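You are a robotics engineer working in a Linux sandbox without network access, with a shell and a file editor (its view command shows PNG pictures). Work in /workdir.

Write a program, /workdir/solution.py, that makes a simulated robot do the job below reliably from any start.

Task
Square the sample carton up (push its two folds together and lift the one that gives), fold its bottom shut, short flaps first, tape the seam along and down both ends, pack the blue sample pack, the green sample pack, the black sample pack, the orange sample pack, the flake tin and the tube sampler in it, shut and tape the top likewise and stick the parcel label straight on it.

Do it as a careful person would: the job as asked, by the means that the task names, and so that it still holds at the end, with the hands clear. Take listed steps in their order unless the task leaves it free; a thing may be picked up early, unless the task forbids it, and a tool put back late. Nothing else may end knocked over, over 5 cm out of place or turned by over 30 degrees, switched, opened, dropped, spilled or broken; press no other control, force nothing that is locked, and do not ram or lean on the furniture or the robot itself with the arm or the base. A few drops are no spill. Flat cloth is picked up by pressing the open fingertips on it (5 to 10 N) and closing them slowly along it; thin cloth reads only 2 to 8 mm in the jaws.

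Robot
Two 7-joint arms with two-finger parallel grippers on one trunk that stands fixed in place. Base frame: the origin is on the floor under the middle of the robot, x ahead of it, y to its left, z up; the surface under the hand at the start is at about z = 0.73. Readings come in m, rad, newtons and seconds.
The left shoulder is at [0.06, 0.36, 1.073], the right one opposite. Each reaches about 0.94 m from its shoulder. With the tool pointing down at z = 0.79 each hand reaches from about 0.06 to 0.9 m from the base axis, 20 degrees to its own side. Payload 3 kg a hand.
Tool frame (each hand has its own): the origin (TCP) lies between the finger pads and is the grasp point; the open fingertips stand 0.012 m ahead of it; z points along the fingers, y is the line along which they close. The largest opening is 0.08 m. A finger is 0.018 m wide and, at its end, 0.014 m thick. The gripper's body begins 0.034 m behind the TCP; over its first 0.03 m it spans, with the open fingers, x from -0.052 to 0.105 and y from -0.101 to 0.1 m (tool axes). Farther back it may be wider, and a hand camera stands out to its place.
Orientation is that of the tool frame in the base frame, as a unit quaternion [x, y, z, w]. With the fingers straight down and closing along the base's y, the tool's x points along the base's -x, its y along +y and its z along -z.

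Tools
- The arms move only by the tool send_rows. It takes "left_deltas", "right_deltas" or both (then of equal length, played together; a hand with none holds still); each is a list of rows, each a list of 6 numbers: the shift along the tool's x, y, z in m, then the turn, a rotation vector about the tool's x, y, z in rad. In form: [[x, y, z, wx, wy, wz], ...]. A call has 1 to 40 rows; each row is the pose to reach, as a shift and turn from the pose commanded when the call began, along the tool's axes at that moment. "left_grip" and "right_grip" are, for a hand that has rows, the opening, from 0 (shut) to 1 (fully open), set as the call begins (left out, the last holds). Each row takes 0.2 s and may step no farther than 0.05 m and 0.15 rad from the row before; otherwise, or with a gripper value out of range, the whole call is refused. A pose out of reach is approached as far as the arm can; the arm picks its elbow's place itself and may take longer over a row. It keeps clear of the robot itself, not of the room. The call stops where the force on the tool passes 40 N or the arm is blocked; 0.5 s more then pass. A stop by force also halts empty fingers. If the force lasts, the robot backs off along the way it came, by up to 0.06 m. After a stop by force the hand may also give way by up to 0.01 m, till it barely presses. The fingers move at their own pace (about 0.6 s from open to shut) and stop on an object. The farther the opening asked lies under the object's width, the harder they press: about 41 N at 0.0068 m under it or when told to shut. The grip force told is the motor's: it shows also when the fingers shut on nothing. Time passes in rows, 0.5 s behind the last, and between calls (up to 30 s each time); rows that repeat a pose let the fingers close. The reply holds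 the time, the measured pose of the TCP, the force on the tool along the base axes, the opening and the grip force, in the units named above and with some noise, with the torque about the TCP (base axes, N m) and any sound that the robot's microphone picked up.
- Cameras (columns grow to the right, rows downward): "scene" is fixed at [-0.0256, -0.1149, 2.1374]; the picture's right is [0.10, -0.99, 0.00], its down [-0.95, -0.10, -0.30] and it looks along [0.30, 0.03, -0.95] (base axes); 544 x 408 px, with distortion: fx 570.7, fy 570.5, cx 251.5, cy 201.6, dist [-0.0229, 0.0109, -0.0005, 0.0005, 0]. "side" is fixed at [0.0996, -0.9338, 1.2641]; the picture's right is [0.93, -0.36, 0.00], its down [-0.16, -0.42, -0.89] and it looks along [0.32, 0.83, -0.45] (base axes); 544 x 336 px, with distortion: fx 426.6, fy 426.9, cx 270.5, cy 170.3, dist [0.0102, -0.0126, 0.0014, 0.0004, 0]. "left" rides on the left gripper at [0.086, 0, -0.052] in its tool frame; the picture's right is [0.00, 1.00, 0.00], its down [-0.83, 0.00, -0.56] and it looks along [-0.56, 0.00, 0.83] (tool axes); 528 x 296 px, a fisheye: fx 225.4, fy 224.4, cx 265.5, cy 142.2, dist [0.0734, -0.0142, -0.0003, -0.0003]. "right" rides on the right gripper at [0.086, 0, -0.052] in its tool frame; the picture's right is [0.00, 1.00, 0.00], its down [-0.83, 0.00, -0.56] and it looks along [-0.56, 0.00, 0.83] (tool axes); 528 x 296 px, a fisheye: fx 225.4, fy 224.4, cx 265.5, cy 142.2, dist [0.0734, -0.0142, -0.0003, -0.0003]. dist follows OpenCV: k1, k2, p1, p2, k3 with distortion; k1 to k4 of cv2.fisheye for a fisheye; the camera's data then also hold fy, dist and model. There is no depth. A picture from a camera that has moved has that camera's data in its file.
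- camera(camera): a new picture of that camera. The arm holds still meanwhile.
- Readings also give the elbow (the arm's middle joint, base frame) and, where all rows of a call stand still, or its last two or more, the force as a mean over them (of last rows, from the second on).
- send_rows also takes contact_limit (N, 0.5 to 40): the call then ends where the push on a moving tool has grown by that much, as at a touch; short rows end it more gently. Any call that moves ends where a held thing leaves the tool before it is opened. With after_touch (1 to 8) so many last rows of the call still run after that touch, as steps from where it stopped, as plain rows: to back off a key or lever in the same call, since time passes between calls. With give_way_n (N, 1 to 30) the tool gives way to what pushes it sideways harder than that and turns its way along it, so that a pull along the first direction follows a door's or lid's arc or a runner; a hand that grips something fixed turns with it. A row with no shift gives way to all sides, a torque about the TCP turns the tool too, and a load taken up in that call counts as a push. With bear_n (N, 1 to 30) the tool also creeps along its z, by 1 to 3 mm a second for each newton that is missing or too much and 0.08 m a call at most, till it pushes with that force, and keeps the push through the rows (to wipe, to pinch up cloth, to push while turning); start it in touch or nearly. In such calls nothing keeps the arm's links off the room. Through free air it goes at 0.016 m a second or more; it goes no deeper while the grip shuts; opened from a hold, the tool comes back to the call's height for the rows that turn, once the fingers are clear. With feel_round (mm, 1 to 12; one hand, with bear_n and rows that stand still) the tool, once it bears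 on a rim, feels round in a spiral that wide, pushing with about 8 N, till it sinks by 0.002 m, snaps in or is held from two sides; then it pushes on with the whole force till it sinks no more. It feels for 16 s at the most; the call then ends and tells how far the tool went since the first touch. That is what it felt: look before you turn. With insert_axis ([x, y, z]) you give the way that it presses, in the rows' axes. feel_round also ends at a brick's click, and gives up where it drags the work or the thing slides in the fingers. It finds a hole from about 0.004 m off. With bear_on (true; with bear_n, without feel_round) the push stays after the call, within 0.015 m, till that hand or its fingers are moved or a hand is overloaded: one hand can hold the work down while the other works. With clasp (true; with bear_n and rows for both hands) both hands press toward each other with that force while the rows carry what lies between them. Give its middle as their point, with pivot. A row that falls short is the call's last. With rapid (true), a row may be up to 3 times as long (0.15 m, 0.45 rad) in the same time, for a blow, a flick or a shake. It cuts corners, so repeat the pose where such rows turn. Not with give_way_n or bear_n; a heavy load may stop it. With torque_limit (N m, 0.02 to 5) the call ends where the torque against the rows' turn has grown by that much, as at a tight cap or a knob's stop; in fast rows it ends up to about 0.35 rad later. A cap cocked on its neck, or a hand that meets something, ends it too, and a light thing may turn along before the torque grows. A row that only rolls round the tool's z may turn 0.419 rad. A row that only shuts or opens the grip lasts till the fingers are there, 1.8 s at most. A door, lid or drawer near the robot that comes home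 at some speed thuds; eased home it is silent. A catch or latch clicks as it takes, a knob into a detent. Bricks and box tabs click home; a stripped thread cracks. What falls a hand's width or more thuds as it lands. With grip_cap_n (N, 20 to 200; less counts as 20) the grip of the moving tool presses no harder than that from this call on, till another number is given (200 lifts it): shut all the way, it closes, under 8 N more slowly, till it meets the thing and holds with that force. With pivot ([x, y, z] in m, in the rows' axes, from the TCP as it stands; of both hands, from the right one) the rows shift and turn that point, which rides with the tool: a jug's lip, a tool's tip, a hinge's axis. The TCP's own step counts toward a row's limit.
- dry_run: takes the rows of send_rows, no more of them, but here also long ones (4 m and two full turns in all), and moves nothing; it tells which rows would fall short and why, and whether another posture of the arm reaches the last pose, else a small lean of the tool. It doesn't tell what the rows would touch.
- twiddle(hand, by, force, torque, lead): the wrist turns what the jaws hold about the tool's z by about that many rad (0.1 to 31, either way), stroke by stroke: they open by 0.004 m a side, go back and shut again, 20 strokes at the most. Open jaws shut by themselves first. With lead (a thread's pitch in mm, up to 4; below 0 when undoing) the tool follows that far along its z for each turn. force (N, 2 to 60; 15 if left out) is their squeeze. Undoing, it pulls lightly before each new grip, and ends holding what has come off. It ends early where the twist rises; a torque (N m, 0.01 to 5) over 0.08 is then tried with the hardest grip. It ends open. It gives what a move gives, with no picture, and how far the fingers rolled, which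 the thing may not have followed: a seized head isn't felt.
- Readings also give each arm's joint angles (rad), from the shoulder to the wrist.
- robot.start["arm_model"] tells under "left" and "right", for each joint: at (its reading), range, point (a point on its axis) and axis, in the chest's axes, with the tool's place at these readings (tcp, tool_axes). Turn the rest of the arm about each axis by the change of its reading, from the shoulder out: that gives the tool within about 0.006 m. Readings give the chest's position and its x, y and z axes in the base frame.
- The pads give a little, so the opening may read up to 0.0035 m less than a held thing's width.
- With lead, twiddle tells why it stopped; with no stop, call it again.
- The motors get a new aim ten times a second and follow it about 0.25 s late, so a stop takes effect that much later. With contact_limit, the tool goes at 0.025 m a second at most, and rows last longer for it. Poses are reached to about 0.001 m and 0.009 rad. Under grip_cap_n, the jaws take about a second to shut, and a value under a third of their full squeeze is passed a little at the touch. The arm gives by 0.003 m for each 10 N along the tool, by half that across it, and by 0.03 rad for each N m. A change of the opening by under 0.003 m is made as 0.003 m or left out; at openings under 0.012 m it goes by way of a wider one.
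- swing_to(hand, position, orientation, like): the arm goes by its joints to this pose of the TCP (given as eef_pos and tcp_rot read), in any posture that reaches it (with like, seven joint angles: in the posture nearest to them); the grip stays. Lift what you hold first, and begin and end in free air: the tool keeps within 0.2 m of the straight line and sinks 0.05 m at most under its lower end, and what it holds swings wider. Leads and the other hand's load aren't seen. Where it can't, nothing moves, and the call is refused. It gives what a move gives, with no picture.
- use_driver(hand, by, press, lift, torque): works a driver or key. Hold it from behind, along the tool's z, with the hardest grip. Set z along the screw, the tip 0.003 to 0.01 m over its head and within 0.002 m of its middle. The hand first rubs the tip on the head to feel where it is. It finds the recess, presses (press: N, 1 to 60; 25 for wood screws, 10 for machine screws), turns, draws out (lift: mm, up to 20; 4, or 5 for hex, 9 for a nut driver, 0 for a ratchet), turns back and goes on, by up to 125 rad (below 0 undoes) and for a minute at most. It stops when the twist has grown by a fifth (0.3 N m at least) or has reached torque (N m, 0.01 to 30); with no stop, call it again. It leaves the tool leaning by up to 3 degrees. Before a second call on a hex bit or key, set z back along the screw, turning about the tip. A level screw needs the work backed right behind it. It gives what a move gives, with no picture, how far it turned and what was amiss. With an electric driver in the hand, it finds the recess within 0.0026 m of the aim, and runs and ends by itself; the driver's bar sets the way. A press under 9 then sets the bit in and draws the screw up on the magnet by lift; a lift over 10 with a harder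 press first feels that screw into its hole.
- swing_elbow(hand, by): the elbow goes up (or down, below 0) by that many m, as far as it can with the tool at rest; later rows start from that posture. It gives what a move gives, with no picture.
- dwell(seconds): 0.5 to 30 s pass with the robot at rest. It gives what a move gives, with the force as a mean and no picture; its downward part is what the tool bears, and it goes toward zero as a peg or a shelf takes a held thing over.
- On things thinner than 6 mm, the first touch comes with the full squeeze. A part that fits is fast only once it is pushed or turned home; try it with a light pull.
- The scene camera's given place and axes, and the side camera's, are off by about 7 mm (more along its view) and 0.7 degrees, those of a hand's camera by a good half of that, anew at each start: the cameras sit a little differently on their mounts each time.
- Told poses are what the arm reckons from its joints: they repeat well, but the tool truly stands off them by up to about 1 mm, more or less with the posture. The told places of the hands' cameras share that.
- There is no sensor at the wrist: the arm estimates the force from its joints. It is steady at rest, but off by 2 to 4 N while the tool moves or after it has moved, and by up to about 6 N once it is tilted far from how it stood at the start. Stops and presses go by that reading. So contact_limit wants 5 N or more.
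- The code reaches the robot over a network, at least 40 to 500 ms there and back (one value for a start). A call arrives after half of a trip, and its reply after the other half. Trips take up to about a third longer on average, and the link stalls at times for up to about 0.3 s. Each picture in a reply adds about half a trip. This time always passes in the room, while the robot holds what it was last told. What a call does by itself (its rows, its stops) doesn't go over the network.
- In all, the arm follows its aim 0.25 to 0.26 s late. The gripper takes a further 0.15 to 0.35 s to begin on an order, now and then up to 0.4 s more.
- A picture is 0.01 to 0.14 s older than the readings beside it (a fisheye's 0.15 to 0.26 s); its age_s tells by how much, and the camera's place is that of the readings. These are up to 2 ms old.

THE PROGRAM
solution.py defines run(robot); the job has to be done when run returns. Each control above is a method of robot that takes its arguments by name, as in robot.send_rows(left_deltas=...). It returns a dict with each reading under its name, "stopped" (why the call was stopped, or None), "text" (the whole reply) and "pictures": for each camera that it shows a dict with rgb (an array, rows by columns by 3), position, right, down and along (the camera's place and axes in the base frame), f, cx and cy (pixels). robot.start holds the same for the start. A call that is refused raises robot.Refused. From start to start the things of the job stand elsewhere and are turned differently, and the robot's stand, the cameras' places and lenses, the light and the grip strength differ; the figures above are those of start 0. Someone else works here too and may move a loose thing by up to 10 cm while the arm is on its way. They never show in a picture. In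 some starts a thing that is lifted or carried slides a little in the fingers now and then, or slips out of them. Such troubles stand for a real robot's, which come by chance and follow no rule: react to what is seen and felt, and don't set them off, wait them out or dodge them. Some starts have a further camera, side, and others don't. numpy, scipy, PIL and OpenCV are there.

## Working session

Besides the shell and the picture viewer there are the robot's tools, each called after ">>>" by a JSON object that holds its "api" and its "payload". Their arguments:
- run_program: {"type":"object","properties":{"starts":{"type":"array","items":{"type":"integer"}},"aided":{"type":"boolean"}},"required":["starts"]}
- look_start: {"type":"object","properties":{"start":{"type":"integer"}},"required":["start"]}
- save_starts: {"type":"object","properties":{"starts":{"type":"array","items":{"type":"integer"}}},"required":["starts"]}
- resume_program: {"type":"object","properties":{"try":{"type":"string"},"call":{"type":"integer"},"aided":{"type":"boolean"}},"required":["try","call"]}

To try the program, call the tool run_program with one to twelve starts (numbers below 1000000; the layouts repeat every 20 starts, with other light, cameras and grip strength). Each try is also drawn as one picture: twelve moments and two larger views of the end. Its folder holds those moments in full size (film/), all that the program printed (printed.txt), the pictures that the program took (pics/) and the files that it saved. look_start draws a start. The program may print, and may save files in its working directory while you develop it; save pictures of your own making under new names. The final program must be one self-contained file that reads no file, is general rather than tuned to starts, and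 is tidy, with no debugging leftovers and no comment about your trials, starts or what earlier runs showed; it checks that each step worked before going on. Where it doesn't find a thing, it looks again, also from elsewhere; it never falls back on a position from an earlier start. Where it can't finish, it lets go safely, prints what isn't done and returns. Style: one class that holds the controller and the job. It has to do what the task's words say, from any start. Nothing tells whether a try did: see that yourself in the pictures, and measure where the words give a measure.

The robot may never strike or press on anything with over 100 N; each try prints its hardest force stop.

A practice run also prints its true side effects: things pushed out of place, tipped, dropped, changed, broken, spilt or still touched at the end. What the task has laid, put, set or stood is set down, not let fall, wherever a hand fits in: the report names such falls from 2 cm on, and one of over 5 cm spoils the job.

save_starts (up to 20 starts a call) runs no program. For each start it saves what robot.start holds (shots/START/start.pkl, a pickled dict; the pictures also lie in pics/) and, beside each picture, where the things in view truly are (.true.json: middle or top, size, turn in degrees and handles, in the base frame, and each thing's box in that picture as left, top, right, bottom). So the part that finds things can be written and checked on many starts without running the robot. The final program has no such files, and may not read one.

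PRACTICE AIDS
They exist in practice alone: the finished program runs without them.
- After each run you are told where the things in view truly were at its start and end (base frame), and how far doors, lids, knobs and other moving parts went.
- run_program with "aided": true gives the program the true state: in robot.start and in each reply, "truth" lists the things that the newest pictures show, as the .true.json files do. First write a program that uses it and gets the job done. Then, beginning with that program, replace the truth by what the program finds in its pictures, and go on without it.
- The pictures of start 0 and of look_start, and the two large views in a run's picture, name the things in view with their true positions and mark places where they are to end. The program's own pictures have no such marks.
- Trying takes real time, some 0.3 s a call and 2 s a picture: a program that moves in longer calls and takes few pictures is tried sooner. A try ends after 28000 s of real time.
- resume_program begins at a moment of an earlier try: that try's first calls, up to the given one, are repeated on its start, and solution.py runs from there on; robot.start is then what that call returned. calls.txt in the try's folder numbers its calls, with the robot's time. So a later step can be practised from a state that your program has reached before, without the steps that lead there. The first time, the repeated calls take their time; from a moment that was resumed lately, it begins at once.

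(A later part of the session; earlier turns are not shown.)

```bash
cd /workdir; cat src/p2_see* src/p3_find*
```

```text
    # ------------------------------------------------------------------ seeing

    def read_picture(self, name, picture):
        """A picture with its colours told from the table top's, and a mask of what is free to see."""
        rgb = cv2.GaussianBlur(picture['rgb'].astype(np.float32), (0, 0), 0.6)
        log = np.log(rgb + 8)
        hue = np.dstack([log[..., 0] - log[..., 1], log[..., 2] - log[..., 1]])
        rows, columns = np.indices(hue.shape[:2])
        free = np.ones(hue.shape[:2], bool)
        if name in HANDS:
            aside, below = np.abs(columns - picture['cx']), rows - picture['cy']
            fingers = (below > 0.26 * picture['f']) & (aside > (self.opening(name) - 0.01) * 4.8 * picture['f'])
            if self.reading[name + '_grip_force'] > 1.5 and self.opening(name) > 0.04:
                fingers |= (below > -0.2 * picture['f']) & (aside < 0.42 * picture['f'])
            free = ~fingers & (np.hypot(aside, below) < 1.12 * picture['f'])
        green = free & (np.abs(hue - (-0.16, -0.11)) < (0.11, 0.13)).all(2) & (rgb[..., 1] > 45)
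        if green.mean() > 0.06 or name not in self.table_hue:
            self.table_hue[name] = np.median(hue[green], 0) if green.any() else vec(-0.16, -0.11)
        level = np.median(rgb[..., 1][green]) if green.any() else 110
        return dict(picture, name=name, free=free, hue=(hue - self.table_hue[name]).astype(np.float32),
                    light=log[..., 1] - np.float32(np.log(level + 8)))

    def camera_pose(self, view, mount=None):
        """A camera's place and axes, put right by what is known of how it sits on its mount."""
        mount = self.mount.get(view['name'], np.zeros(6)) if mount is None else mount
        axes = np.column_stack([view['right'], view['down'], view['along']])
        return view['position'] + axes @ mount[:3], axes @ Rotation.from_rotvec(mount[3:]).as_matrix()

    def project(self, view, points, mount=None):
        eye, axes = self.camera_pose(view, mount)
        x, y, z = np.moveaxis((points - eye) @ axes, -1, 0)
        k = view['dist']
        if view.get('model') == 'fisheye':
            radius = np.hypot(x, y) + 1e-12
            angle = np.minimum(np.arctan2(radius, z), 1.5)
            scale = angle * np.polyval([*k[3::-1], 1], angle ** 2) / radius
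        else:
            z = np.maximum(z, 0.01)
            scale = np.polyval([k[1], k[0], 1], (x * x + y * y) / z ** 2) / z
        return np.stack([view['cx'] + view['f'] * x * scale, view['cy'] + view['fy'] * y * scale], -1)

    @staticmethod
    def sample(image, pixels):
        flat = pixels.reshape(-1, pixels.shape[-2], 2).astype(np.float32)
        values = cv2.remap(image.astype(np.float32), flat, None, cv2.INTER_LINEAR)
        return values.reshape(pixels.shape[:-1] + image.shape[2:])

    def values_at(self, views, measure, points):
        """A measure of the pictures at points in the room, and whether any picture shows them."""
        total = seen = 0
        for view in views:
            pixels = self.project(view, points)
            free = self.sample(view['free'], pixels) > 0.99
            total, seen = total + free * self.sample(measure(view), pixels), seen + free
        return total / np.maximum(seen, 1), seen > 0

    @staticmethod
    def hued(view, hue, spread):
        return np.exp(-((view['hue'] - np.float32(hue)) ** 2).sum(2) / (2 * spread ** 2))

    def brown(self, view):
        """1 on card, wood and all that is redder, 0 on the table top."""
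        return np.clip(view['hue'] @ vec(*CARD_HUE) / (vec(*CARD_HUE) ** 2).sum(), 0, 1.2)

    def search(self, views, measure, height, size, around, reach, yaws, step=0.003, rim=0.012, taken=()):
        """The place and turn at which a level rectangle holds most of a measure, and its rim least, away from places taken."""
        span = np.arange(0, reach + np.hypot(*size[:2]) / 2 + rim, step)
        span = np.r_[-span[:0:-1], span]
        grid = np.stack(np.broadcast_arrays(around[0] + span, around[1] + span[:, None], height), -1)
        values, seen = self.values_at(views, measure, grid)
        layers = np.dstack([values * seen, seen]).astype(np.float32)
        inner = tuple(2 * int(s / step / 2) + 1 for s in size[:2])
        outer = tuple(n + 2 * int(round(rim / step)) for n in inner)
        middle, best = len(span) // 2, (-np.inf, None)
        for yaw in yaws:
            turned = cv2.warpAffine(layers, cv2.getRotationMatrix2D((middle, middle), yaw, 1), layers.shape[:2])
            inside = cv2.boxFilter(turned, -1, inner, normalize=False)
            border = cv2.boxFilter(turned, -1, outer, normalize=False) - inside
            score = inside[..., 0] / np.prod(inner) - border[..., 0] / np.maximum(border[..., 1], 1)
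            score[np.hypot(span, span[:, None]) > reach] = -np.inf
            places = around[:2] + heading(yaw)[:2] * span[:, None] + heading(yaw + 90)[:2] * span[:, None, None]
            for place in taken:
                score[np.linalg.norm(places - place[:2], axis=2) < 0.04] = -np.inf
            if score.max() > best[0]:
                best = (score.max(), vec(*places.reshape(-1, 2)[score.argmax()], yaw))
        return best

    def outline_points(self, view, blocks, mount, spacing):
        """Points on the blocks' outline in a view: block, place in it, pixel, and the way out there."""
        owners, places, runs = [], [], []
        for owner, halves in enumerate(blocks[:, 4]):
            for axis in np.flatnonzero(halves > spacing / 2):
                count = int(2 * halves[axis] / spacing)
                edge = [(t, a, b) for t in (2 * np.arange(count) + 1) / count - 1 for a in (-1, 1) for b in (-1, 1)]
                places.append(np.roll(edge, axis, 1))
                owners += [owner] * len(edge)
                runs += [blocks[owner, 1 + axis]] * len(edge)
        owners, places, runs = np.array(owners), np.vstack(places), np.array(runs)
        points = self.block_points(blocks, owners, places)
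        eye = self.camera_pose(view, mount)[0]
        aside = np.cross(unit(points - eye), runs)
        slanted = np.linalg.norm(aside, axis=1) > 0.3
        aside = unit(aside + 1e-9)
        one, other = (meets(eye, points + aside * gap - eye, blocks) for gap in (0.0002, -0.0002))
        aside *= np.where(one, -1, 1)[:, None]
        keep = slanted & (one != other) & ~meets(eye, points + aside * 0.007 - eye, blocks)
        pixels, ahead, beside = (self.project(view, (points + shift)[keep], mount)
                                 for shift in (0, runs * 0.001, aside * 0.001))
        out = unit(ahead - pixels + 1e-12) @ [[0, 1], [-1, 0]]
        out *= np.sign(((beside - pixels) * out).sum(1, keepdims=True))
        return owners[keep], places[keep], pixels, out

    @staticmethod
    def block_points(blocks, owners, places):
        return blocks[owners, 0] + np.einsum('ni,nij->nj', places * blocks[owners, 4], blocks[owners, 1:4])

    def edge_offsets(self, view, image, pixels, out, reach):
        """How far out from each pixel the image steps down, how high the step is, and if it can be seen."""
        offsets = np.arange(-reach - 2, reach + 2.01, 0.5)
        lines = pixels[:, None] + offsets[:, None] * out[:, None]
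        sideways = (out @ [[0, 1], [-1, 0]])[:, None]
        profile, bright = (np.mean([self.sample(layer, lines + sideways * s) for s in (-1.2, 0, 1.2)], 0)
                           for layer in (image, np.exp(view['light'])))
        free = self.sample(view['free'], lines).min(1) > 0.99
        steps, sharp = (sum(line[:, 4 - k:-4 - k] - line[:, 4 + k:len(offsets) - 4 + k] for k in (1, 2, 3, 4)) / 4
                        for line in (profile, profile * bright))
        offsets = offsets[4:-4]
        peak = (steps * np.exp(-(offsets / reach) ** 2 / 2)).argmax(1)
        near = np.abs(offsets - offsets[peak, None]) < 1.6
        # Hue alone puts an edge too far toward its darker side; weighted by brightness it does not.
        weights = near * (np.maximum(sharp - 0.6 * (sharp * near).max(1, keepdims=True), 0) + 1e-6)
        return weights @ offsets / weights.sum(1), (steps * near).max(1), free

    def fit(self, views, measure, shape, start, spread, reaches=(8, 5, 3, 2), spacing=0.008, calibrate=False):
        """Fit the outline of shape(*values) to the edges of a measure of the pictures.

        Gives the values, and the share of the outline in view that lies on such an edge.
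        With calibrate, the cameras' seats on their mounts are fitted too.
        """
        names = sorted({view['name'] for view in views})
        count = len(start)
        prior = np.concatenate([start] + [np.zeros(6) if calibrate else self.mount[name] for name in names])
        spread = np.r_[spread, [0.003, 0.003, 0.007, 0.006, 0.006, 0.006] * len(names) * calibrate]
        values, images, share = prior.copy(), [measure(view) for view in views], 0

        def mount(view, trial):
            return trial[count:].reshape(-1, 6)[names.index(view['name'])]

        for reach in reaches:
            blocks, found, shown = shape(*values[:count]), [], 0
            for view, image in zip(views, images):
                owners, places, pixels, out = self.outline_points(view, blocks, mount(view, values), spacing)
                if len(owners):
                    offsets, heights, free = self.edge_offsets(view, image, pixels, out, reach)
                    good = free & (heights > 0.2)
                    shown += free.sum()
                    found.append((view, owners[good], places[good], (pixels + offsets[:, None] * out)[good], out[good]))
            if sum(len(entry[1]) for entry in found) < 6:
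                return values[:count], 0

            def misses(trial):
                blocks = shape(*trial[:count])
                return np.concatenate([((self.project(view, self.block_points(blocks, owners, places), mount(view, trial))
                                         - edge) * out).sum(1) for view, owners, places, edge, out in found])

            miss = misses(values)
            nudges = np.eye(len(spread), len(values)) * spread[:, None] * 0.01
            slopes = np.column_stack([misses(values + nudge) - miss for nudge in nudges]) * 100
            away, change = (values - prior)[:len(spread)] / spread, np.zeros(len(spread))
            for width in np.geomspace(reach, max(reach / 5, 0.5), 6):
                weighted = slopes.T / (1 + ((miss + slopes @ change) / width) ** 2) ** 2
                change = -np.linalg.solve(weighted @ slopes + np.eye(len(spread)), weighted @ miss + away)
            values[:len(spread)] += change * spread
            share = (np.abs(miss + slopes @ change) < 1.2).sum() / max(shown, 1)
        if calibrate:
            self.mount.update(zip(names, values[count:].reshape(-1, 6)))
        return values[:count], share


    def seek(self, views, measure, shape, start, reach, turns, step=0.01):
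        """Shift and turn shape(x, y, yaw, ...) to where a measure is highest within its outline and lowest without."""
        span = np.arange(-reach, reach + 1e-6, step)
        shifts = np.array([(x, y, 0) for x in span for y in span if np.hypot(x, y) <= reach + 1e-6])
        scores = np.zeros((len(turns), len(shifts)))
        for view, (row, turn) in product(views, enumerate(turns)):
            blocks = shape(*start[:2], start[2] + turn, *start[3:])
            owners, places, _, out = self.outline_points(view, blocks, None, 0.025)
            if len(owners):
                pixels = self.project(view, self.block_points(blocks, owners, places) + shifts[:, None])
                for gap in (-6, -2.5, 2.5, 6):
                    free = self.sample(view['free'], pixels + out * gap) * self.sample(view['free'], pixels - out * gap)
                    scores[row] -= np.sign(gap) * (free * self.sample(measure(view), pixels + out * gap)).mean(1)
        row, column = np.unravel_index(scores.argmax(), scores.shape)
        return start + np.r_[shifts[column, :2], turns[row], np.zeros(len(start) - 3)]

    # ------------------------------------------------------------------ finding things

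    @staticmethod
    def painted(view, *paints):
        """1 where the nearest of the known colours is one of these."""
        if 'paints' not in view:
            apart = (np.dstack([view['hue'], view['light']])[:, :, None] - np.float32([*PAINTS.values()])) * (1, 1, 0.25)
            nearness = np.exp(-(apart ** 2).sum(3) / 0.03) + 1e-30
            view['paints'] = dict(zip(PAINTS, np.moveaxis(nearness / nearness.sum(2, keepdims=True), 2, 0)))
        return sum(view['paints'][paint] for paint in set(paints))

    def foreign(self, view):
        """1 on whatever has neither the table top's colour nor that of wood and card."""
        return 1 - np.maximum(self.hued(view, CARD_HUE, 0.13), self.hued(view, (0, 0), 0.07))

    def red(self, view):
        return np.clip((view['hue'][..., 0] - 0.45) / 0.3, 0, 1) * np.clip((view['hue'][..., 1] + 0.35) / 0.2, 0, 1)

    def white(self, view):
        return np.clip(view['light'] / 0.4, 0, 1.2) * self.hued(view, WHITE_HUE, 0.2)

    def picture(self, hand):
        return self.read_picture(hand, self.call('camera', camera=hand)['pictures'][hand])

    def look(self, targets, azimuths, tilt, distance):
        """Views of a target for each hand that has one, from the first side that is well within reach (mirrored for the right hand)."""
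        def build(azimuth):
            return {hand: [viewpoint(target, azimuth * OUTWARD[hand][1], tilt, distance)] for hand, target in targets.items()}

        self.begin(build, zip(azimuths), 0.08)
        return [self.picture(hand) for hand in targets]

    def find_flat_carton(self, views, around, reach):
        """Middle of the lower long wall and the turn toward the fold that gives, perhaps the wrong way round, or None."""
        size = (LENGTH + WIDTH + CARD, WALL + 2 * FLAP)
        score, (x, y, yaw) = self.search(views, self.brown, TABLE + 0.008, size, around, reach, range(0, 180, 3), 0.005, 0.015)
        return self.by_slit(views, vec(*(vec(x, y, 0) - heading(yaw) * WIDTH / 2)[:2], yaw, 2)) if score > 0.45 else None

    def by_slit(self, views, lying):
        """The flat carton the right way round: the slit between its upper flaps lies nearer to the fold that stays."""
        middle = vec(*lying[:2], TABLE + 0.008) + heading(lying[2]) * WIDTH / 2
        slits = np.array([[[middle + spin(Z, lying[2] + turn) @ (along, across, 0) for across in np.r_[-0.12:-0.06:0.005, 0.06:0.12:0.005]]
                           for along in np.arange(-0.05, -0.02, 0.001)] for turn in (0, 180)])
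        light = self.values_at(views, lambda view: view['light'], slits)[0].mean(2)
        return slid(lying, 0, 0, 180 * (light.min(1) - np.median(light, 1)).argmin())

    def find_board(self, views, around):
        def covered(view):
            return 1 - self.hued(view, (0, 0), 0.1)

        guess = self.search(views, covered, TABLE + BOARD[2], BOARD, around, 0.15, range(0, 180, 3), 0.005, 0.015)[1]
        return self.fit(views, covered, flat_blocks(TABLE, BOARD), guess, (0.005, 0.005, 3), (5, 3, 2))[0]

    def find_goods(self, views, item, around, reach, foot=None):
        """Place and turn of one of the goods and the height that it lies at, or None. With a foot, it has to be in the carton.

        Down there it is harder to make out, and green in the shade looks like the table top.
        """
        name, size, paint, least, _ = item
        sure, paints = 0.7 ** min(self.stowed[name], 2) if foot else 1, (paint, 'table') if foot and paint == 'green' else (paint,)

        def looks(view):
            return self.painted(view, *paints, 'white') + self.painted(view, *paints) * 0.15 / least * (paint != 'white')

        taken = [place for other, place in self.goods.items() if other != name and place is not None]
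        score, guess = self.search(views, looks, (foot or TABLE + BOARD[2]) + size[2], size, around, reach, range(0, 180, 5),
                                   rim=0.009, taken=taken)
        on_board, in_carton = (meets(vec(*guess[:2], 1), -Z[None], flat_blocks(TABLE, outline)(*middle[:3]))[0]
                               for outline, middle in ((BOARD, self.places['board']), ((LENGTH, WIDTH, WALL), self.carton)))
        if in_carton != bool(foot):
            return None
        foot = foot or TABLE + BOARD[2] * on_board
        place, share = self.fit(views, self.foreign, flat_blocks(foot, size), guess, (0.005, 0.005, 4), (4, 3, 2), 0.005)
        top = vec(*place[:2], foot + size[2]) + np.array(list(product(*np.outer(size[:2], np.linspace(-0.45, 0.45, 12)), [0]))) @ spin(Z, -place[2])
        marked = self.values_at(views, lambda view: self.painted(view, *paints), top)[0].mean()
        self.note(name, place, score, share, marked)
        return np.r_[place, foot] if score > 0.58 * sure and share > 0.45 * sure and marked > least * sure else None

    def find_gun(self, views, around, reach):
        """Place of the red disc on the tape gun's roll and the gun's turn, or None."""
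        score, guess = self.search(views, self.red, GUN_LEVEL + 0.023, (0.055, 0.055), around, reach, (0,), rim=0.02)
        guess = self.seek(views, self.red, gun_blocks, guess, 0.005, range(-180, 180, 6), 0.005)
        place, share = self.fit(views, self.red, gun_blocks, guess, (0.01, 0.01, 5), (6, 4, 3, 2), 0.006)
        self.note('gun', place, score, share)
        return place if score > 0.4 and share > 0.4 else None

    def find_upturned_gun(self, views, around, reach):
        """Place of the middle of the gun's handle and the turn toward its nose if it lies on its disc, else None."""
        guess = self.search(views, self.red, GUN_LEVEL + 0.005, HANDLE, around, reach, range(0, 180, 4))[1]
        place, share = self.fit(views, self.red, flat_blocks(TABLE + 0.008, HANDLE), guess, (0.008, 0.008, 4), (5, 3, 2), 0.005)
        ring = DISC + [heading(angle) * 0.043 for angle in range(0, 360, 15)]
        rolls = [vec(*place[:2], GUN_LEVEL + 0.02) + ring * (1, side, 1) @ spin(Z, -place[2] - turn) for side in (-1, 1) for turn in (0, 180)]
        tape = self.values_at(views, lambda view: view['hue'] @ (1, -1) > 0.7, np.array(rolls))[0].mean(1)
        self.note('upturned', place, share, tape)
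        return place + Z * 180 * tape.argmax() if share > 0.3 and tape.argmax() < 2 and tape.max() > 0.2 else None

    def find_label(self, views, around, reach, height=FEEDER, yaw=0):
        """Place of the label's middle and its turn, or None."""
        score, guess = self.search(views, self.white, TABLE + height, LABEL, around, reach, yaw + np.arange(-45, 46, 3))
        place, share = self.fit(views, self.white, flat_blocks(TABLE + height, (*LABEL, 0.0004)), guess,
                                (0.005, 0.005, 4), (4, 3, 2), 0.005)
        self.note('label', place, score, share)
        return place if score > 0.4 and share > 0.4 else None

    def find_leaflet(self, views, around):
        guess = self.seek(views, self.white, leaflet_blocks, vec(*around[:2], 0), 0.15, range(-20, 21, 4), 0.0125)
        return self.fit(views, self.white, leaflet_blocks, guess, (0.02, 0.02, 5), (6, 4, 3), 0.015)[0]

    def note(self, *items):
        pass
```

```bash
cd /workdir; cat src/p4_job*
```

```text
    # ------------------------------------------------------------------ surveying

    def survey(self):
        """Find the flat carton, fit the hand cameras' seats on its outline, and find what stands around it."""
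        for ahead in (0.47, 0.38, 0.58):
            self.approach({hand: [(vec(ahead, 0, 1.23) + OUTWARD[hand] * 0.22, lean(X, 15, -X))] for hand in HANDS}, 0.08)
            above = [self.picture(hand) for hand in HANDS]
            guess = self.find_flat_carton(above, vec(ahead + 0.08, -0.05), 0.3)
            if guess is None:
                continue
            middle = vec(*guess[:2], TABLE) + heading(guess[2]) * WIDTH / 2
            views = self.look({hand: middle + OUTWARD[hand] * 0.27 for hand in HANDS}, (180, 150, 120, 90), 0, 0.3)
            views += self.look(dict.fromkeys(HANDS, middle), (98, 125), 0, 0.42)
            fit = partial(self.fit, views, self.brown, carton_shape, spread=(0.02, 0.02, 5, 0.01), reaches=(9, 6, 4, 3, 2, 2), calibrate=True)
            carton, share = fit(self.by_slit(views[2:], fit(guess)[0]))
            self.note('flat', carton, share, self.mount)
            self.places = {'board': self.find_board(above[:1] + views[:1], middle + Y * 0.3),
                           'gun': self.find_gun(views[1::2], middle - Y * 0.25, 0.2),
                           'label': self.find_label(above[1:] + views[1:2], middle - Y * 0.42, 0.2)}
            if share > 0.6 and all(place is not None for place in self.places.values()):
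                self.places['leaflet'] = self.find_leaflet(above, vec(self.places['board'][0] + 0.225, middle[1] + 0.05))
                self.note(self.places)
                self.carton = self.former = carton
                return self.mark_things()

    def mark_things(self):
        """Put blocks round the things that the arms have to keep clear of."""
        label = self.places['label']
        self.things.update(board=flat_blocks(TABLE, (*BOARD[:2], 0.04))(*self.places['board']),
                           feeder=flat_blocks(TABLE, (0.14, 0.12, FEEDER))(*(label + heading(label[2]) * 0.02)),
                           leaflet=leaflet_blocks(*self.places['leaflet'], 0.15))
        self.mark_gun()

    def mark_gun(self):
        gun = self.places['gun']
        roll = [level_block(*gun[:2], gun[2] + turn, TABLE, (0.102, 0.06, 0.055)) for turn in (0, 60, 120)]
        self.things['gun'] = np.array([*roll, level_block(*(gun - spin(Z, gun[2]) @ (0.04, 0.026, 0))[:2], gun[2], TABLE, (0.3, 0.04, 0.045))])

    def rate_places(self, stages, places, bar=-3, laden=False):
        """The room that the stages leave at each place. Places that come under the bar are not followed up."""
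        plans, room, kept = [stages(place) for place in places], np.ones(len(places)), np.arange(len(places))
        while kept.size and (options := [next(plans[index], None) for index in kept])[0]:
            room[kept] = np.minimum(room[kept], self.least_rooms(sum(options, []), laden=laden).reshape(len(kept), -1).max(1))
            kept = kept[room[kept] > bar]
        return room

    def choose_place(self, rate, near, margin, best=None, most=-1):
        """The nearest place with a margin that is rated as having room enough, else the roomiest, if it beats the best so far.

        Where room is short, the places between those of the first grid are tried too.
        """
        board, gun = self.places['board'], self.places['gun']
        grid = np.array([*product(board[0] + np.arange(-0.075, 0.08, 0.025), np.arange(board[1] - 0.21, gun[1] + 0.14, -0.025), range(-20, 95, 10))])
        grid = grid[np.argsort(np.linalg.norm(wrap(grid - near, 180) * (1, 1, 0.002), axis=1))]
        for shift, enough in ((0, 0.6), ((0.0125, 0.0125, 5), 0.25), ((0.0125, 0, 0), 0.15), ((0, 0.0125, 5), 0.15)):
            places = (grid + shift)[[margin(place) > 0 and self.clearance(placed(FOOTPRINT, place)).min() > 0.02 for place in grid + shift]]
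            for first in range(0, len(places), 24):
                if most < enough:
                    room = np.minimum(rate(places[first:first + 24], most), 0.6)
                    if room.max() > most:
                        best, most = places[first + room.argmax()], room.max() + 0.02
        self.note('places', len(places), best, most)
        if best is None:
            raise OutOfReach('there is no room for the carton')
        return best

    def off_gun(self, place):
        """How far the carton at a place stays from where the hand comes down on the gun."""
        return placed(FOOTPRINT, place)[:, 1].min() - self.places['gun'][1] - (0.09 if 'gun home' in self.places else 0.115)

    def off_goods(self, place):
        """How far its spread flaps stay from where the hand comes down on the goods."""
        return self.places['board'][1] - 0.165 - placed(WINGS, place)[:, 1].max()

    # ------------------------------------------------------------------ watching the carton

    def carton_axes(self):
        """The middle of the standing carton's rim, and the directions along and across its seam."""
        return axes_at(self.carton, self.carton[RIM])

    def expect(self, part, value):
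        """The next moves are to change the carton so; the next look tells whether they did."""
        self.former, self.carton = self.carton, self.carton.copy()
        self.carton[part] = value

    def fit_carton(self, views, guess, turns=range(-24, 25, 6), loose=1):
        """Fit the carton where it is expected and, if it is loose and not there, wherever it may have been moved."""
        folds = (3, 10, 10, 10, 10, 1e-6) if len(guess) > RIM else (8 if guess[CORNER] > 5 else 0.01,)
        fit = partial(self.fit, views, self.brown, carton_shape, spread=np.r_[vec(0.01, 0.01, 4) * loose, folds], reaches=(10, 6, 4, 3, 2))
        fits = [fit(guess)]
        if fits[0][1] < 0.6 and loose == 1:
            fits.append(fit(self.seek(views, self.brown, carton_shape, guess, 0.13, turns)))
        self.note('carton', *[part for pair in fits for part in pair])
        values, share = max(fits, key=itemgetter(1))
        if values[CORNER] < 5:
            values[CORNER] = 2
        return values, share

    def see_carton(self):
        """Look at the carton with the empty hands, and from other sides if it is not made out."""
        hands = [hand for hand in HANDS if hand not in self.held]
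        for attempt in range(3):
            middle = carton_shape(*self.carton)[:, 0].mean(0)
            self.views = self.look(dict.fromkeys(hands, middle), (120, 90, 150, 60)[attempt:], 0, 0.38 + 0.03 * attempt)
            values, share = self.fit_carton(self.views, self.carton, range(-90, 90, 6))
            rivals = [self.former] * (self.former is not self.carton)
            if len(self.former) > RIM:
                rivals += [np.where(flap, self.former, self.carton) for flap in np.diag(np.abs(self.former - self.carton) > 45)[4:] if flap.any()]
            if share < 0.7 and len(self.carton) < RIM:
                rivals += [np.r_[self.carton[:3], corner] for corner in range(10, 100, 20)]
            for guess in rivals:
                other, rival = self.fit_carton(self.views, guess)
                values, share = (other, rival) if rival > share + 0.05 else (values, share)
            if share > 0.45:
                self.carton = self.former = values
                return
        raise RuntimeError('the carton was not found')

    def confirm_carton(self, hands):
        """Just before the hands come down: a look from where they are, in case the carton has been moved.

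        From so near it is easily mistaken, so after an alarm the look from farther off has the last word.
        """
        self.views = [self.picture(hand) for hand in hands]
        values, share = self.fit_carton(self.views, self.carton, loose=0.03)
        if share < 0.7:
            other, rival = self.fit_carton(self.views, self.carton)
            if rival > max(0.5, share + 0.15):
                values, share = other, rival
        moved = np.linalg.norm(values[:2] - self.carton[:2]) > 0.012
        self.alarmed = moved and not self.alarmed
        if self.alarmed:
            self.expect(slice(3), values[:3])
            raise RuntimeError('the carton has been moved')
        return values if share > 0.6 and not moved else self.carton

    # ------------------------------------------------------------------ setting the carton up

    def make_room(self):
        """Slide the lying carton, if need be, till the hands fit in at both folds. Tells which hand pushes, and its tilt."""
        def gap(lying, points):
            return self.clearance(placed(points, lying)).min()

        def best(places, enough, least):
            return self.rank(lambda *variant: {hand: way[:1] + way[2:-3:4] + way[-3:] for hand, way in squaring_plan(*variant).items()},
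                             product(places, HANDS[::-1], (12, -12)), enough, least)[0]

        for least in (0.2, 0.2, 0, -0.3):
            if gap(self.carton, FINGER_ROOM[:9 if self.carton[CORNER] > 20 else None]) > 0.001:
                with suppress(OutOfReach):
                    return best([self.carton], 0.25, least)[1:]
            places = [slid(np.r_[self.carton[:3], 2], *slide) for slide in SLIDES]
            self.drag(best([place for place in places if gap(place, FLAT_ROOM) > 0.003], 0.5, -0.5)[0])
        raise RuntimeError('there is no room at the folds')

    def drag(self, goal):
        """Press the carton flat with both hands and slide it to the goal."""
        plan = self.begin(partial(drag_plan, self.carton, goal), zip(range(0, 360, 90)), 0.048)
        self.confirm_carton(HANDS)
        self.expect(slice(3), goal[:3])
        self.move(portion(plan, 1, 2), step=0.02)
        for hand in HANDS:
            self.bear(hand, 8)
        self.move({hand: [shifted(pose, self.aim[hand][0] - way[1][0]) for pose in way[2:-1]] for hand, way in plan.items()},
                  step=0.006, turn=0.04, rest=1)
        self.move(portion(plan, -1), step=0.015)
        self.see_carton()

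    def square_up(self):
        """Push the folds together, lift the one that gives, and bend the creases on till the carton stays square."""
        pusher, tilt = self.make_room()
        stop, along, plan = OTHER[pusher], heading(self.carton[2]), squaring_plan(self.carton, pusher, tilt)
        self.approach(plan, {pusher: 0, stop: 0.064})
        self.confirm_carton(HANDS)
        self.move(portion(plan, 1, 2), rest=1)
        if self.move(portion(plan, 2, 3), step=0.006, contact_limit=7):
            raise RuntimeError('something lies beside a fold')
        self.expect(CORNER, 40)
        self.move(portion(plan, 3, 4), step=0.004, rest=1)
        self.move(portion(plan, 4, -2), step=0.008)
        self.move({pusher: plan[pusher][-2:-1]}, step=0.002, contact_limit=18)
        self.bear(pusher, 24)
        top = plan[stop][-2]
        self.move({stop: [shifted(self.aim[stop], Z * height - along * 0.011) for height in (0.004, 0.03)]}, step=0.01)
        self.move({stop: [shifted(top, Z * 0.03 - along * back) for back in (0.19, 0)]})
        self.move({stop: [shifted(top, Z * 0.003)]}, 0 if round(along[0]) else None, 0.006)
        self.bear(stop, 14)
        self.move({pusher: [shifted(self.aim[pusher], Z * 0.01 + along * 0.01), plan[pusher][-1]]})
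        self.carton[:2] = (top[0] + along * 0.017)[:2]
        self.overbend(stop)

    def overbend(self, hand):
        """With the fingertips on the upper wall, bend the carton on as far as it goes, and let it spring back."""
        def pose(angle, lift):
            return shifted(start, upright @ (heading(angle) - heading(99)) * WIDTH + Z * lift)

        start, upright, eased = self.aim[hand], np.column_stack([heading(self.carton[2]), Z, 0 * Z]), 0.003
        self.expect(CORNER, 90)
        self.move({hand: [pose(106, 0.0015), pose(113, eased)]}, step=0.008)
        for angle in (117, 121, 125, 129, 138):
            eased += max(self.force(hand)[2] - 23, 0) * 0.0003
            self.move({hand: [pose(angle, eased)]}, step=0.008)
        self.call('dwell', seconds=10)
        self.move({hand: [pose(angle, eased + lift) for angle, lift in ((128, 0.001), (120, 0.002), (110, 0.004), (100, 0.007), (100, 0.057))]}, step=0.01)
        self.see_carton()

    def stand_up(self):
        """Stand the squared carton on its top flaps, where its bottom flaps are within reach."""
        best = self.rank(lambda *pinch: portion(stand_up_plan(self.carton, self.carton, *pinch), 0, 5), PINCHES, 0.6)
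        pinches = [(*pinch, flip) for pinch in best for flip in (180, 0)]
        goal = self.choose_place(partial(self.rate_places, partial(bottom_stages, self.carton, pinches)), vec(*self.carton[:2], 20), self.off_gun)
        (hand, way), = self.begin(partial(stand_up_plan, self.carton, goal), pinches, 0.032).items()
        self.confirm_carton([hand])
        self.move({hand: way[1:2]})
        self.move({hand: way[2:3]}, step=0.015, rest=1)
        if self.squeeze(hand, 0) < 0.001:
            raise RuntimeError('the flap was not caught')
        self.carton = vec(*goal, 90, 0, 0, 0, 0, HIGH_RIM)
        self.carry({hand: way[2:-1]}, step=0.025, turn=0.1)
        self.move({hand: way[-1:]}, step=0.008, rest=1)
        self.squeeze(hand, 0.032)
        self.shift(hand, -self.aim[hand][1][:, 2] * 0.05)
        self.see_carton()

    # ------------------------------------------------------------------ folding

    def work(self, works, seconds=0.5, angle=None, goal=None, slow=0.008):
        """Both hands do one of the works astride the carton and stay so long. The flaps should then rest at the angle.

        With a goal, the hands slide the carton there before they leave.
        """
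        places = [self.carton[:3].copy()] if goal is None else slide_places(self.carton, goal)
        build = partial(work_plan, self.carton[RIM], places)
        flaps, opening, points, leave = work = self.rank(build, product(works, (0, 180)), 0.3)[0][0] if works[1:] else works[0]
        plan = self.begin(partial(build, work), zip((0, 180)), opening)
        self.confirm_carton(HANDS)
        self.expect(flaps, angle or self.carton[flaps])
        for first, last, step in ((1, 2, 0.02), (2, 6, 0.008), (6, 8, slow), (8, None, 0.008)):
            self.move(portion(portion(plan, 0, len(points)), first, last), step=step)
        self.call('dwell', seconds=seconds)
        self.carton[:3] = places[-1]
        self.move(portion(plan, len(points), -len(leave)), step=0.008, turn=0.05, rest=1)
        self.move(portion(plan, -len(leave)), step=0.025)
        self.see_carton()

    def face_carton(self):
        """Count the carton's turn from the end that is now the far one. Tells whether the ends have changed places."""
        swapped = abs(wrap(self.carton[2] - 40)) > 90
        self.carton[2] = wrap(self.carton[2] - 40, 180) + 40
        if swapped and len(self.untaped & ENDS) == 1:
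            self.untaped ^= ENDS
        return swapped

    def slide_for(self, stages, holds, margin=lambda place: 1, laden=False):
        """Slide the standing carton by one of the holds to where the stages are within reach, unless it is about as well off here."""
        def slide(place):
            yield work_plans(self.carton[RIM], slide_places(here, place), *holds)

        def rate(places, bar):
            room = self.rate_places(stages, places, bar, laden)
            room[room > bar] = np.minimum(room[room > bar], self.rate_places(slide, places[room > bar]) + 0.2)
            return room

        for slides in range(4):
            self.face_carton()
            here = self.carton[:3].copy()
            room = self.rate_places(stages, [here], laden=laden)[0] + 0.15 * (1 + slides) if margin(here) > -0.015 else -1
            goal = self.choose_place(rate, here, margin, here, room)
            if goal is here and room > -0.5:
                return
            if goal is not here:
                self.work(holds, goal=goal)
        raise RuntimeError('the carton did not come within reach')

    def bend_flaps(self, work, seconds, angle, slow=0.008):
        """Do a work on the flaps while the long ones are spread."""
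        self.slide_for(partial(work_stages, self.carton[RIM], [work]), OPEN_HOLDS)
        self.work([work], seconds, angle, slow=slow)

    def spread_long_flaps(self):
        self.work([SPREAD_LONG], 1, -58)

    def spread_short_flaps(self):
        self.bend_flaps(SPREAD_SHORT, 1, -58)

    def fold_short_flaps(self):
        """Bend the short flaps of the empty carton in so far that they stay down."""
        self.bend_flaps(FOLD_SHORT, 10, 80)

    def fold_long_flaps(self):
        """Where the long flaps meet the edges of the short ones, these slip down only if they are given time."""
        self.bend_flaps(FOLD_LONG, 10, 45, 0.00035)

    def fold_top(self):
        """Fold the short flaps in, and hold them down on the goods while the long ones go over them."""
        self.things['board'] = flat_blocks(TABLE, BOARD)(*self.places['board'])
        if self.carton[LONG].max() > 25:
            return self.work([FOLD_LONG], 10, 45, slow=0.00035)
        if self.carton[SHORT].max() > 0:
            self.spread_long_flaps()
        self.slide_for(top_stages, OPEN_HOLDS)
        rim, along, across = self.carton_axes()
        end, side, holder = self.rank(partial(folding_plan, rim, along, across), FOLDS)[0]
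        self.approach(folding_plan(rim, along, across, end, side, holder), 0.048)
        self.confirm_carton(HANDS)
        plan = short_flap_plan(rim, along, end, holder)
        self.move(portion(plan, 1, 2), step=0.02)
        self.move(portion(plan, 2), step=0.008)
        self.carton[SHORT] = 55
        self.call('dwell', seconds=8)
        self.expect(slice(4, 8), (45, 85, 45, 85))
        for hand, way, grip, step, force in long_flap_stages(rim, along, across, end, side, holder):
            self.move({hand: way}, grip, step)
            if force:
                self.bear(hand, force)
        self.call('dwell', seconds=10)
        self.move(astride(rim, across * side * OUTWARD[holder][1], FOLD_LONG[3]), step=0.02)
        self.see_carton()
```

```bash
cd /workdir; cat src/p4b* 
```

```text
    # ------------------------------------------------------------------ taping

    def see_gun(self):
        """Look at the tape gun from over its handle, and from farther off if it is not there. Gives its place."""
        for _ in range(4):
            known = self.places['gun']
            self.approach({'right': raised('right', gun_grip(known), 0.13, 0.05)}, 0.048)
            place = self.find_gun([self.picture('right')], known, 0.13)
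            if place is None:
                views = self.look({'right': gun_grip(known)[0]}, (180, 150, 210), 0, 0.45)
                place = self.find_gun(views, known, 0.35)
                if place is None and self.gun_out and (handle := self.find_upturned_gun(views, known, 0.35)) is not None:
                    self.tumble_gun(handle)
            if place is not None:
                self.places['gun'] = place
                self.mark_gun()
                if np.linalg.norm(gun_grip(place)[0] - gun_grip(known)[0]) < 0.015:
                    return place
        raise RuntimeError('the tape gun was not found')

    def tumble_gun(self, handle):
        """Turn the upturned gun over. It is held loosely, so that it swivels between the fingers."""
        self.things.pop('gun', None)
        goals = self.places['gun home'] + np.outer((0, 0.05, 0.1, 0.15), X)
        goal, *hold = self.rank(partial(tumbling_plan, handle), product(goals, HANDS[::-1], (-1, 1)), 0.3)[0]
        (hand, way), = self.approach(tumbling_plan(handle, goal, *hold), 0.07).items()
        if self.move({hand: way[1:2]}, step=0.005, contact_limit=8) or self.squeeze(hand, 0.018) < 0.02:
            raise RuntimeError('the tape gun was not caught')
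        self.move({hand: way[2:]}, step=0.012, turn=0.08, rest=1)
        self.places['gun'] = goal
        self.squeeze(hand, 0.048)
        self.shift(hand, Z * 0.08)

    def close_on_gun(self, way):
        self.move({'right': way[:1]}, step=0.015, rest=1)
        if self.move({'right': way[1:]}, step=0.005, contact_limit=8) or abs(self.squeeze('right', 0) - 0.022) > 0.004:
            raise RuntimeError('the tape gun was not caught')

    def best_for_gun(self, places):
        """The first of the places where the hand fits over the gun's handle, or else the roomiest."""
        def clears_feeder(place):
            at, axes = gun_grip(place)
            return (distances(at + HAND_BALLS[:, :3] @ axes.T, self.things['feeder']) - HAND_BALLS[:, 3])[3:].min() > 0.002

        del self.things['gun']
        best, = self.rank(lambda place: {'right': gun_taking(place)}, zip([*filter(clears_feeder, places)] or places), 0.4, -9)[0]
        self.mark_gun()
        return best

    def draw_gun(self, place, goal):
        """Draw the tape gun over the table by the top of its handle."""
        way = self.begin(lambda pitch: {'right': [gun_nip(spot, pitch, height) for spot, height in ((place, 0.035), (place, 0), (goal, 0), (goal, 0.05))]},
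                         zip((0, 20)), enough=0.3)['right']
        self.close_on_gun(way[:2])
        self.move({'right': way[2:3]}, step=0.005, turn=0.04, rest=1)
        self.places['gun'] = goal
        self.squeeze('right', 0.048)
        self.move({'right': way[3:]})

    def take_gun(self):
        """Take the tape gun by its handle and lift it. Its home is where it lay, or as near to that as the hand fits in."""
        place = self.see_gun()
        if self.off_gun(self.carton) < -0.03 and not self.gun_out:
            raise RuntimeError('the tape gun lies too near the carton')
        if np.linalg.norm(place[:2] - self.places.get('gun home', 0 * X)[:2]) > 0.02 and not self.gun_out:
            self.places['gun home'] = self.best_for_gun(place + GUN_SHIFTS)
        if self.best_for_gun([place, self.places['gun home']]) is not place:
            self.draw_gun(place, self.places['gun home'])
            place = self.see_gun()
        self.close_on_gun(gun_taking(place))
        self.held['right'], self.gun_out = 'gun', True
        del self.things['gun']
        self.move({'right': raised('right', gun_grip(place), 0.05)}, step=0.01)
        self.move({'right': raised('right', gun_grip(place), 0.1, 0.2, 0.35)}, step=0.03)

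    def see_droop(self):
        """In a weak grip the gun's nose sinks. Its handle then comes nearer to the camera and looks wider."""
        view, (place, axes) = self.picture('right'), self.pose('right')
        lines = place + np.array([[[back, aside, 0] for aside in np.arange(-0.05, 0.05, 0.0005)] for back in (0.045, 0.06)]) @ axes.T
        width = 0.0005 * self.sample(self.red(view), self.project(view, lines)).sum(1).min()
        if width < 0.015:
            del self.held['right']
            raise RuntimeError('the tape gun is not in the hand')
        self.note('droop', width, 31 * (1 - 0.027 / width))
        self.seat = carried(SEAT, GRIP, spin(Y, -31 * (1 - 0.027 / width)), 0) if width > 0.03 else SEAT

    def put_gun_back(self):
        """Lay the tape gun at its home, unless it is there. If it has slipped out of the hand, fetch it first."""
        if not self.gun_out:
            return
        if 'right' not in self.held:
            self.take_gun()
        way = raised('right', gun_grip(self.places['gun home']), 0.35, 0.2, 0.1, 0.03, 0.005, -0.002)
        self.approach({'right': way[:3]})
        self.move({'right': way[1:4]}, step=0.02, rest=2)
        self.move({'right': way[4:]}, step=0.0016, contact_limit=7)
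        self.release('right', 0.048)
        self.shift('right', heading(self.places['gun home'][2]) * -0.005)
        self.shift('right', Z * 0.045)
        self.places['gun'], self.gun_out = self.places['gun home'], False
        self.mark_gun()

    def lean_on(self, plan, holds):
        """The left hand goes over the carton, to come down in one of the ways that leave room for the gun. Gives the low pose."""
        return self.begin(lambda *hold: {'left': plan(*hold)['left'][:2]}, self.rank(plan, holds), 0.078)['left'][1]

    def hold_shut(self, low, angles):
        """The left fingers follow the long flaps down through these angles: fingers that slid on them would drag the carton."""
        for angle in np.radians(angles):
            width = WIDTH - 2 * (0.068 * np.sin(angle) - CARD * np.cos(angle))
            self.move({'left': [shifted(low, Z * (0.068 * np.cos(angle) - 0.002))]}, width, 0.015)
        self.bear('left', 22)

    def see_seam(self):
        """Tell from the left hand's picture, as it holds the flaps shut, just where the seam runs."""
        views = [self.picture('left')]
        self.expect(slice(4, 8), 90)
        rim, along, across = self.carton_axes()
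        ends, part = np.array(list(product(np.arange(-0.015, 0.0151, 0.0005), repeat=2))), np.linspace(0, 1, 45)[:, None]
        lines = rim + Z * CARD + along * (part - 0.5) * 0.21 + across * (ends @ np.c_[1 - part, part].T)[..., None]
        light = self.values_at(views, lambda view: view['light'] - cv2.blur(view['light'], (9, 9)), lines)[0].mean(1)
        near, far = ends[light.argmin()]
        self.note('seam', self.carton, near, far, light.min())
        if light.min() < -0.06:
            self.carton[:3] += (*across[:2] * (near + far) / 2, np.degrees((far - near) / 0.21))
        self.note('seam', self.carton)

    def stand_back(self, away):
        self.move({'left': leaving(self.aim['left'], away)})
        self.park('left')

    def roll(self, points, step=0.006, leg=None, sound='rip'):
        """Take the gun through points of its stroke. A leg of the taping counts as done once its sound is heard."""
        rim, along, _ = self.carton_axes()
        self.sounds = ''
        self.move({'right': stroke(rim, along, points, self.seat)}, step=step, turn=0.04)
        if sound in self.sounds:
            self.untaped.discard(leg)
        return sound in self.sounds

    def feel_roller(self):
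        """Touch a flap beside the seam with the roller, to learn how far it stands out of the hand."""
        rim, along, across = self.carton_axes()
        high, low = stroke(rim - across * 0.045, along, [(0.095, 0.034, 80), (0.095, -0.006, 80)], self.seat)
        self.move({'right': [shifted(high, Z * 0.03), high]}, step=0.02, rest=3)
        free = self.force('right')[2]
        if not self.move({'right': [low]}, step=0.002, contact_limit=6):
            raise RuntimeError('the roller did not meet the carton')
        height = self.pose('right')[0][2] - low[0][2] - 0.006 + (self.force('right')[2] - free) * 0.00005
        self.note('roller', height - CARD - 0.0125)
        self.seat = shifted(self.seat, X * (CARD + 0.0125 - height))
        self.roll([(0.12, 0.04, 85), (0.155, 0.03, 88)], 0.02)

    def roll_on_wall(self, points, leg):
        """Come up to an end wall, press on it and roll along it. Till the tape is heard to run, go again a little deeper."""
        for deeper in (0, 0.004, 0.004):
            if deeper:
                self.roll([(points[0][0], *points[-1][1:])])
                self.carton[:2] -= heading(self.carton[2])[:2] * np.sign(points[0][0]) * deeper
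            self.roll(points[:1], 0.012)
            self.roll(points[1:2], 0.004)
            self.roll(points[2:], 0.006, leg)
            if leg not in self.untaped:
                return

    def turn_round(self):
        """Slide the carton round by half a turn, so that its near end becomes the far one."""
        def has_room(goal):
            return min(self.clearance(placed(FOOTPRINT, place)).min() for place in slide_places(self.carton, goal)[1:]) > 0.012

        def build(goal, hold, flip):
            return work_plan(self.carton[RIM], slide_places(self.carton, goal), hold, flip)

        for _ in range(7):
            if self.face_carton():
                return
            goals = filter(has_room, self.carton[:3] + CARTON_SHIFTS + Z * 45)
            self.work(TOP_HOLDS, goal=self.rank(build, product(goals, TOP_HOLDS, (0, 180)), 0.4)[0][0])
        raise RuntimeError('the carton did not turn round')

    def slide_for_taping(self):
        """Slide the carton to where the gun's stroke is within reach. Gives the gun's pitch at the near end.

        There the wall pries the gun out of the jaws: the weaker they are, the flatter it is held, as far as there is room.
        """
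        def margin(place):
            return min(self.off_gun(place), 0.001 * (56 - place[2]))

        flattest = np.interp(self.strength, (22, 25, 29), (17, 24, 38)) if 'near end' in self.untaped else 38
        for pitch in (*np.arange(flattest, 35, 7), 38):
            stages = partial(taping_stages, self.carton[RIM], pitch)
            with suppress(OutOfReach):
                self.choose_place(partial(self.rate_places, stages, laden=True), self.carton[:3], margin, most=-0.1)
                break
        self.note('pitch', flattest, pitch)
        self.slide_for(stages, TOP_HOLDS, margin, True)
        return pitch

    def tape_seam(self):
        """Run the tape up the far end, along the seam and down the near end while the left hand steadies the carton."""
        if self.untaped - {'cut'} == {'near end'}:
            self.turn_round()
        pitch = self.slide_for_taping()
        self.take_gun()
        rim, along, across = self.carton_axes()
        self.approach(whole_stroke(rim, along, pitch))
        self.see_droop()
        low = self.lean_on(partial(far_end_plan, rim, along), FAR_END_HOLDS)
        self.confirm_carton(['left'])
        self.hold_shut(low, range(40, 90, 8))
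        self.see_seam()
        self.feel_roller()
        self.roll_on_wall(FAR_END[1:4], 'far end')
        self.roll(FAR_END[4:7], 0.003)
        self.roll(FAR_END[7:])
        self.stand_back(across - along * 0.7)
        self.roll(SEAM, 0.006, 'seam')
        self.hold_shut(self.lean_on(partial(near_end_plan, *self.carton_axes()[:2], pitch), NEAR_END_HOLDS), (60, 88))
        self.roll(NEAR_EDGE, 0.003)
        self.roll_on_wall(near_end(pitch), 'near end')
        for point in CUT:
            if self.roll([point], 0.006, 'cut', 'snap'):
                break
        for point, step in zip(GUN_AWAY, (0.01, 0.025)):
            self.roll([point], step, 'cut', 'snap')
        self.stand_back(across)
        self.put_gun_back()
        self.see_carton()

    def sees_tape(self):
        """Whether the last views show the tape along the seam: where it does not gleam, it is less blue than the card."""
        rim, along, across = self.carton_axes()
        grid = rim + Z * CARD + along * np.linspace(-0.1, 0.1, 21)[:, None, None] + across * vec(-0.05, -0.01, 0.01, 0.05)[:, None]
        tints = [self.sample(view['hue'][..., 1], self.project(view, grid)) @ (0.5, -0.5, -0.5, 0.5) for view in self.views]
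        self.note('tape', np.max(tints, 0).round(2))
        return np.percentile(np.max(tints, 0), 70) > 0.15

    def is_taped(self):
        return not self.untaped and self.sees_tape()

    # ------------------------------------------------------------------ turning over

    def turn_over(self):
        """Slide the carton round till its long walls face the hands, clasp it between them and roll it over."""
        self.slide_for(turning_stages, TOP_HOLDS, lambda place: 31 - abs(place[2]))
        foot, _, across = axes_at(self.carton, 0)
        plan, clasp = turn_over_plan(foot, across * np.sign(across[1])), dict(bear_n=10, clasp=True)
        self.approach(plan, 0.056)
        self.confirm_carton(HANDS)
        self.move(portion(plan, 1, 3), step=0.02)
        self.move(portion(plan, 3, 4), step=0.004, rest=10, **clasp)
        self.carry(portion(plan, 3, 5), step=0.006, **clasp)
        self.carry(portion(plan, 4, -3), step=0.015, turn=0.08, **clasp)
        self.move(portion(plan, -3, -2), step=0.005, rest=1, **clasp)
        self.move(portion(plan, -2, -1), step=0.01)
        self.move(portion(plan, -1))
        self.see_carton()
        if not self.sees_tape():
            self.carton[4:] = 0, 0, 0, 0, LOW_RIM
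            self.untaped = set(LEGS)
```

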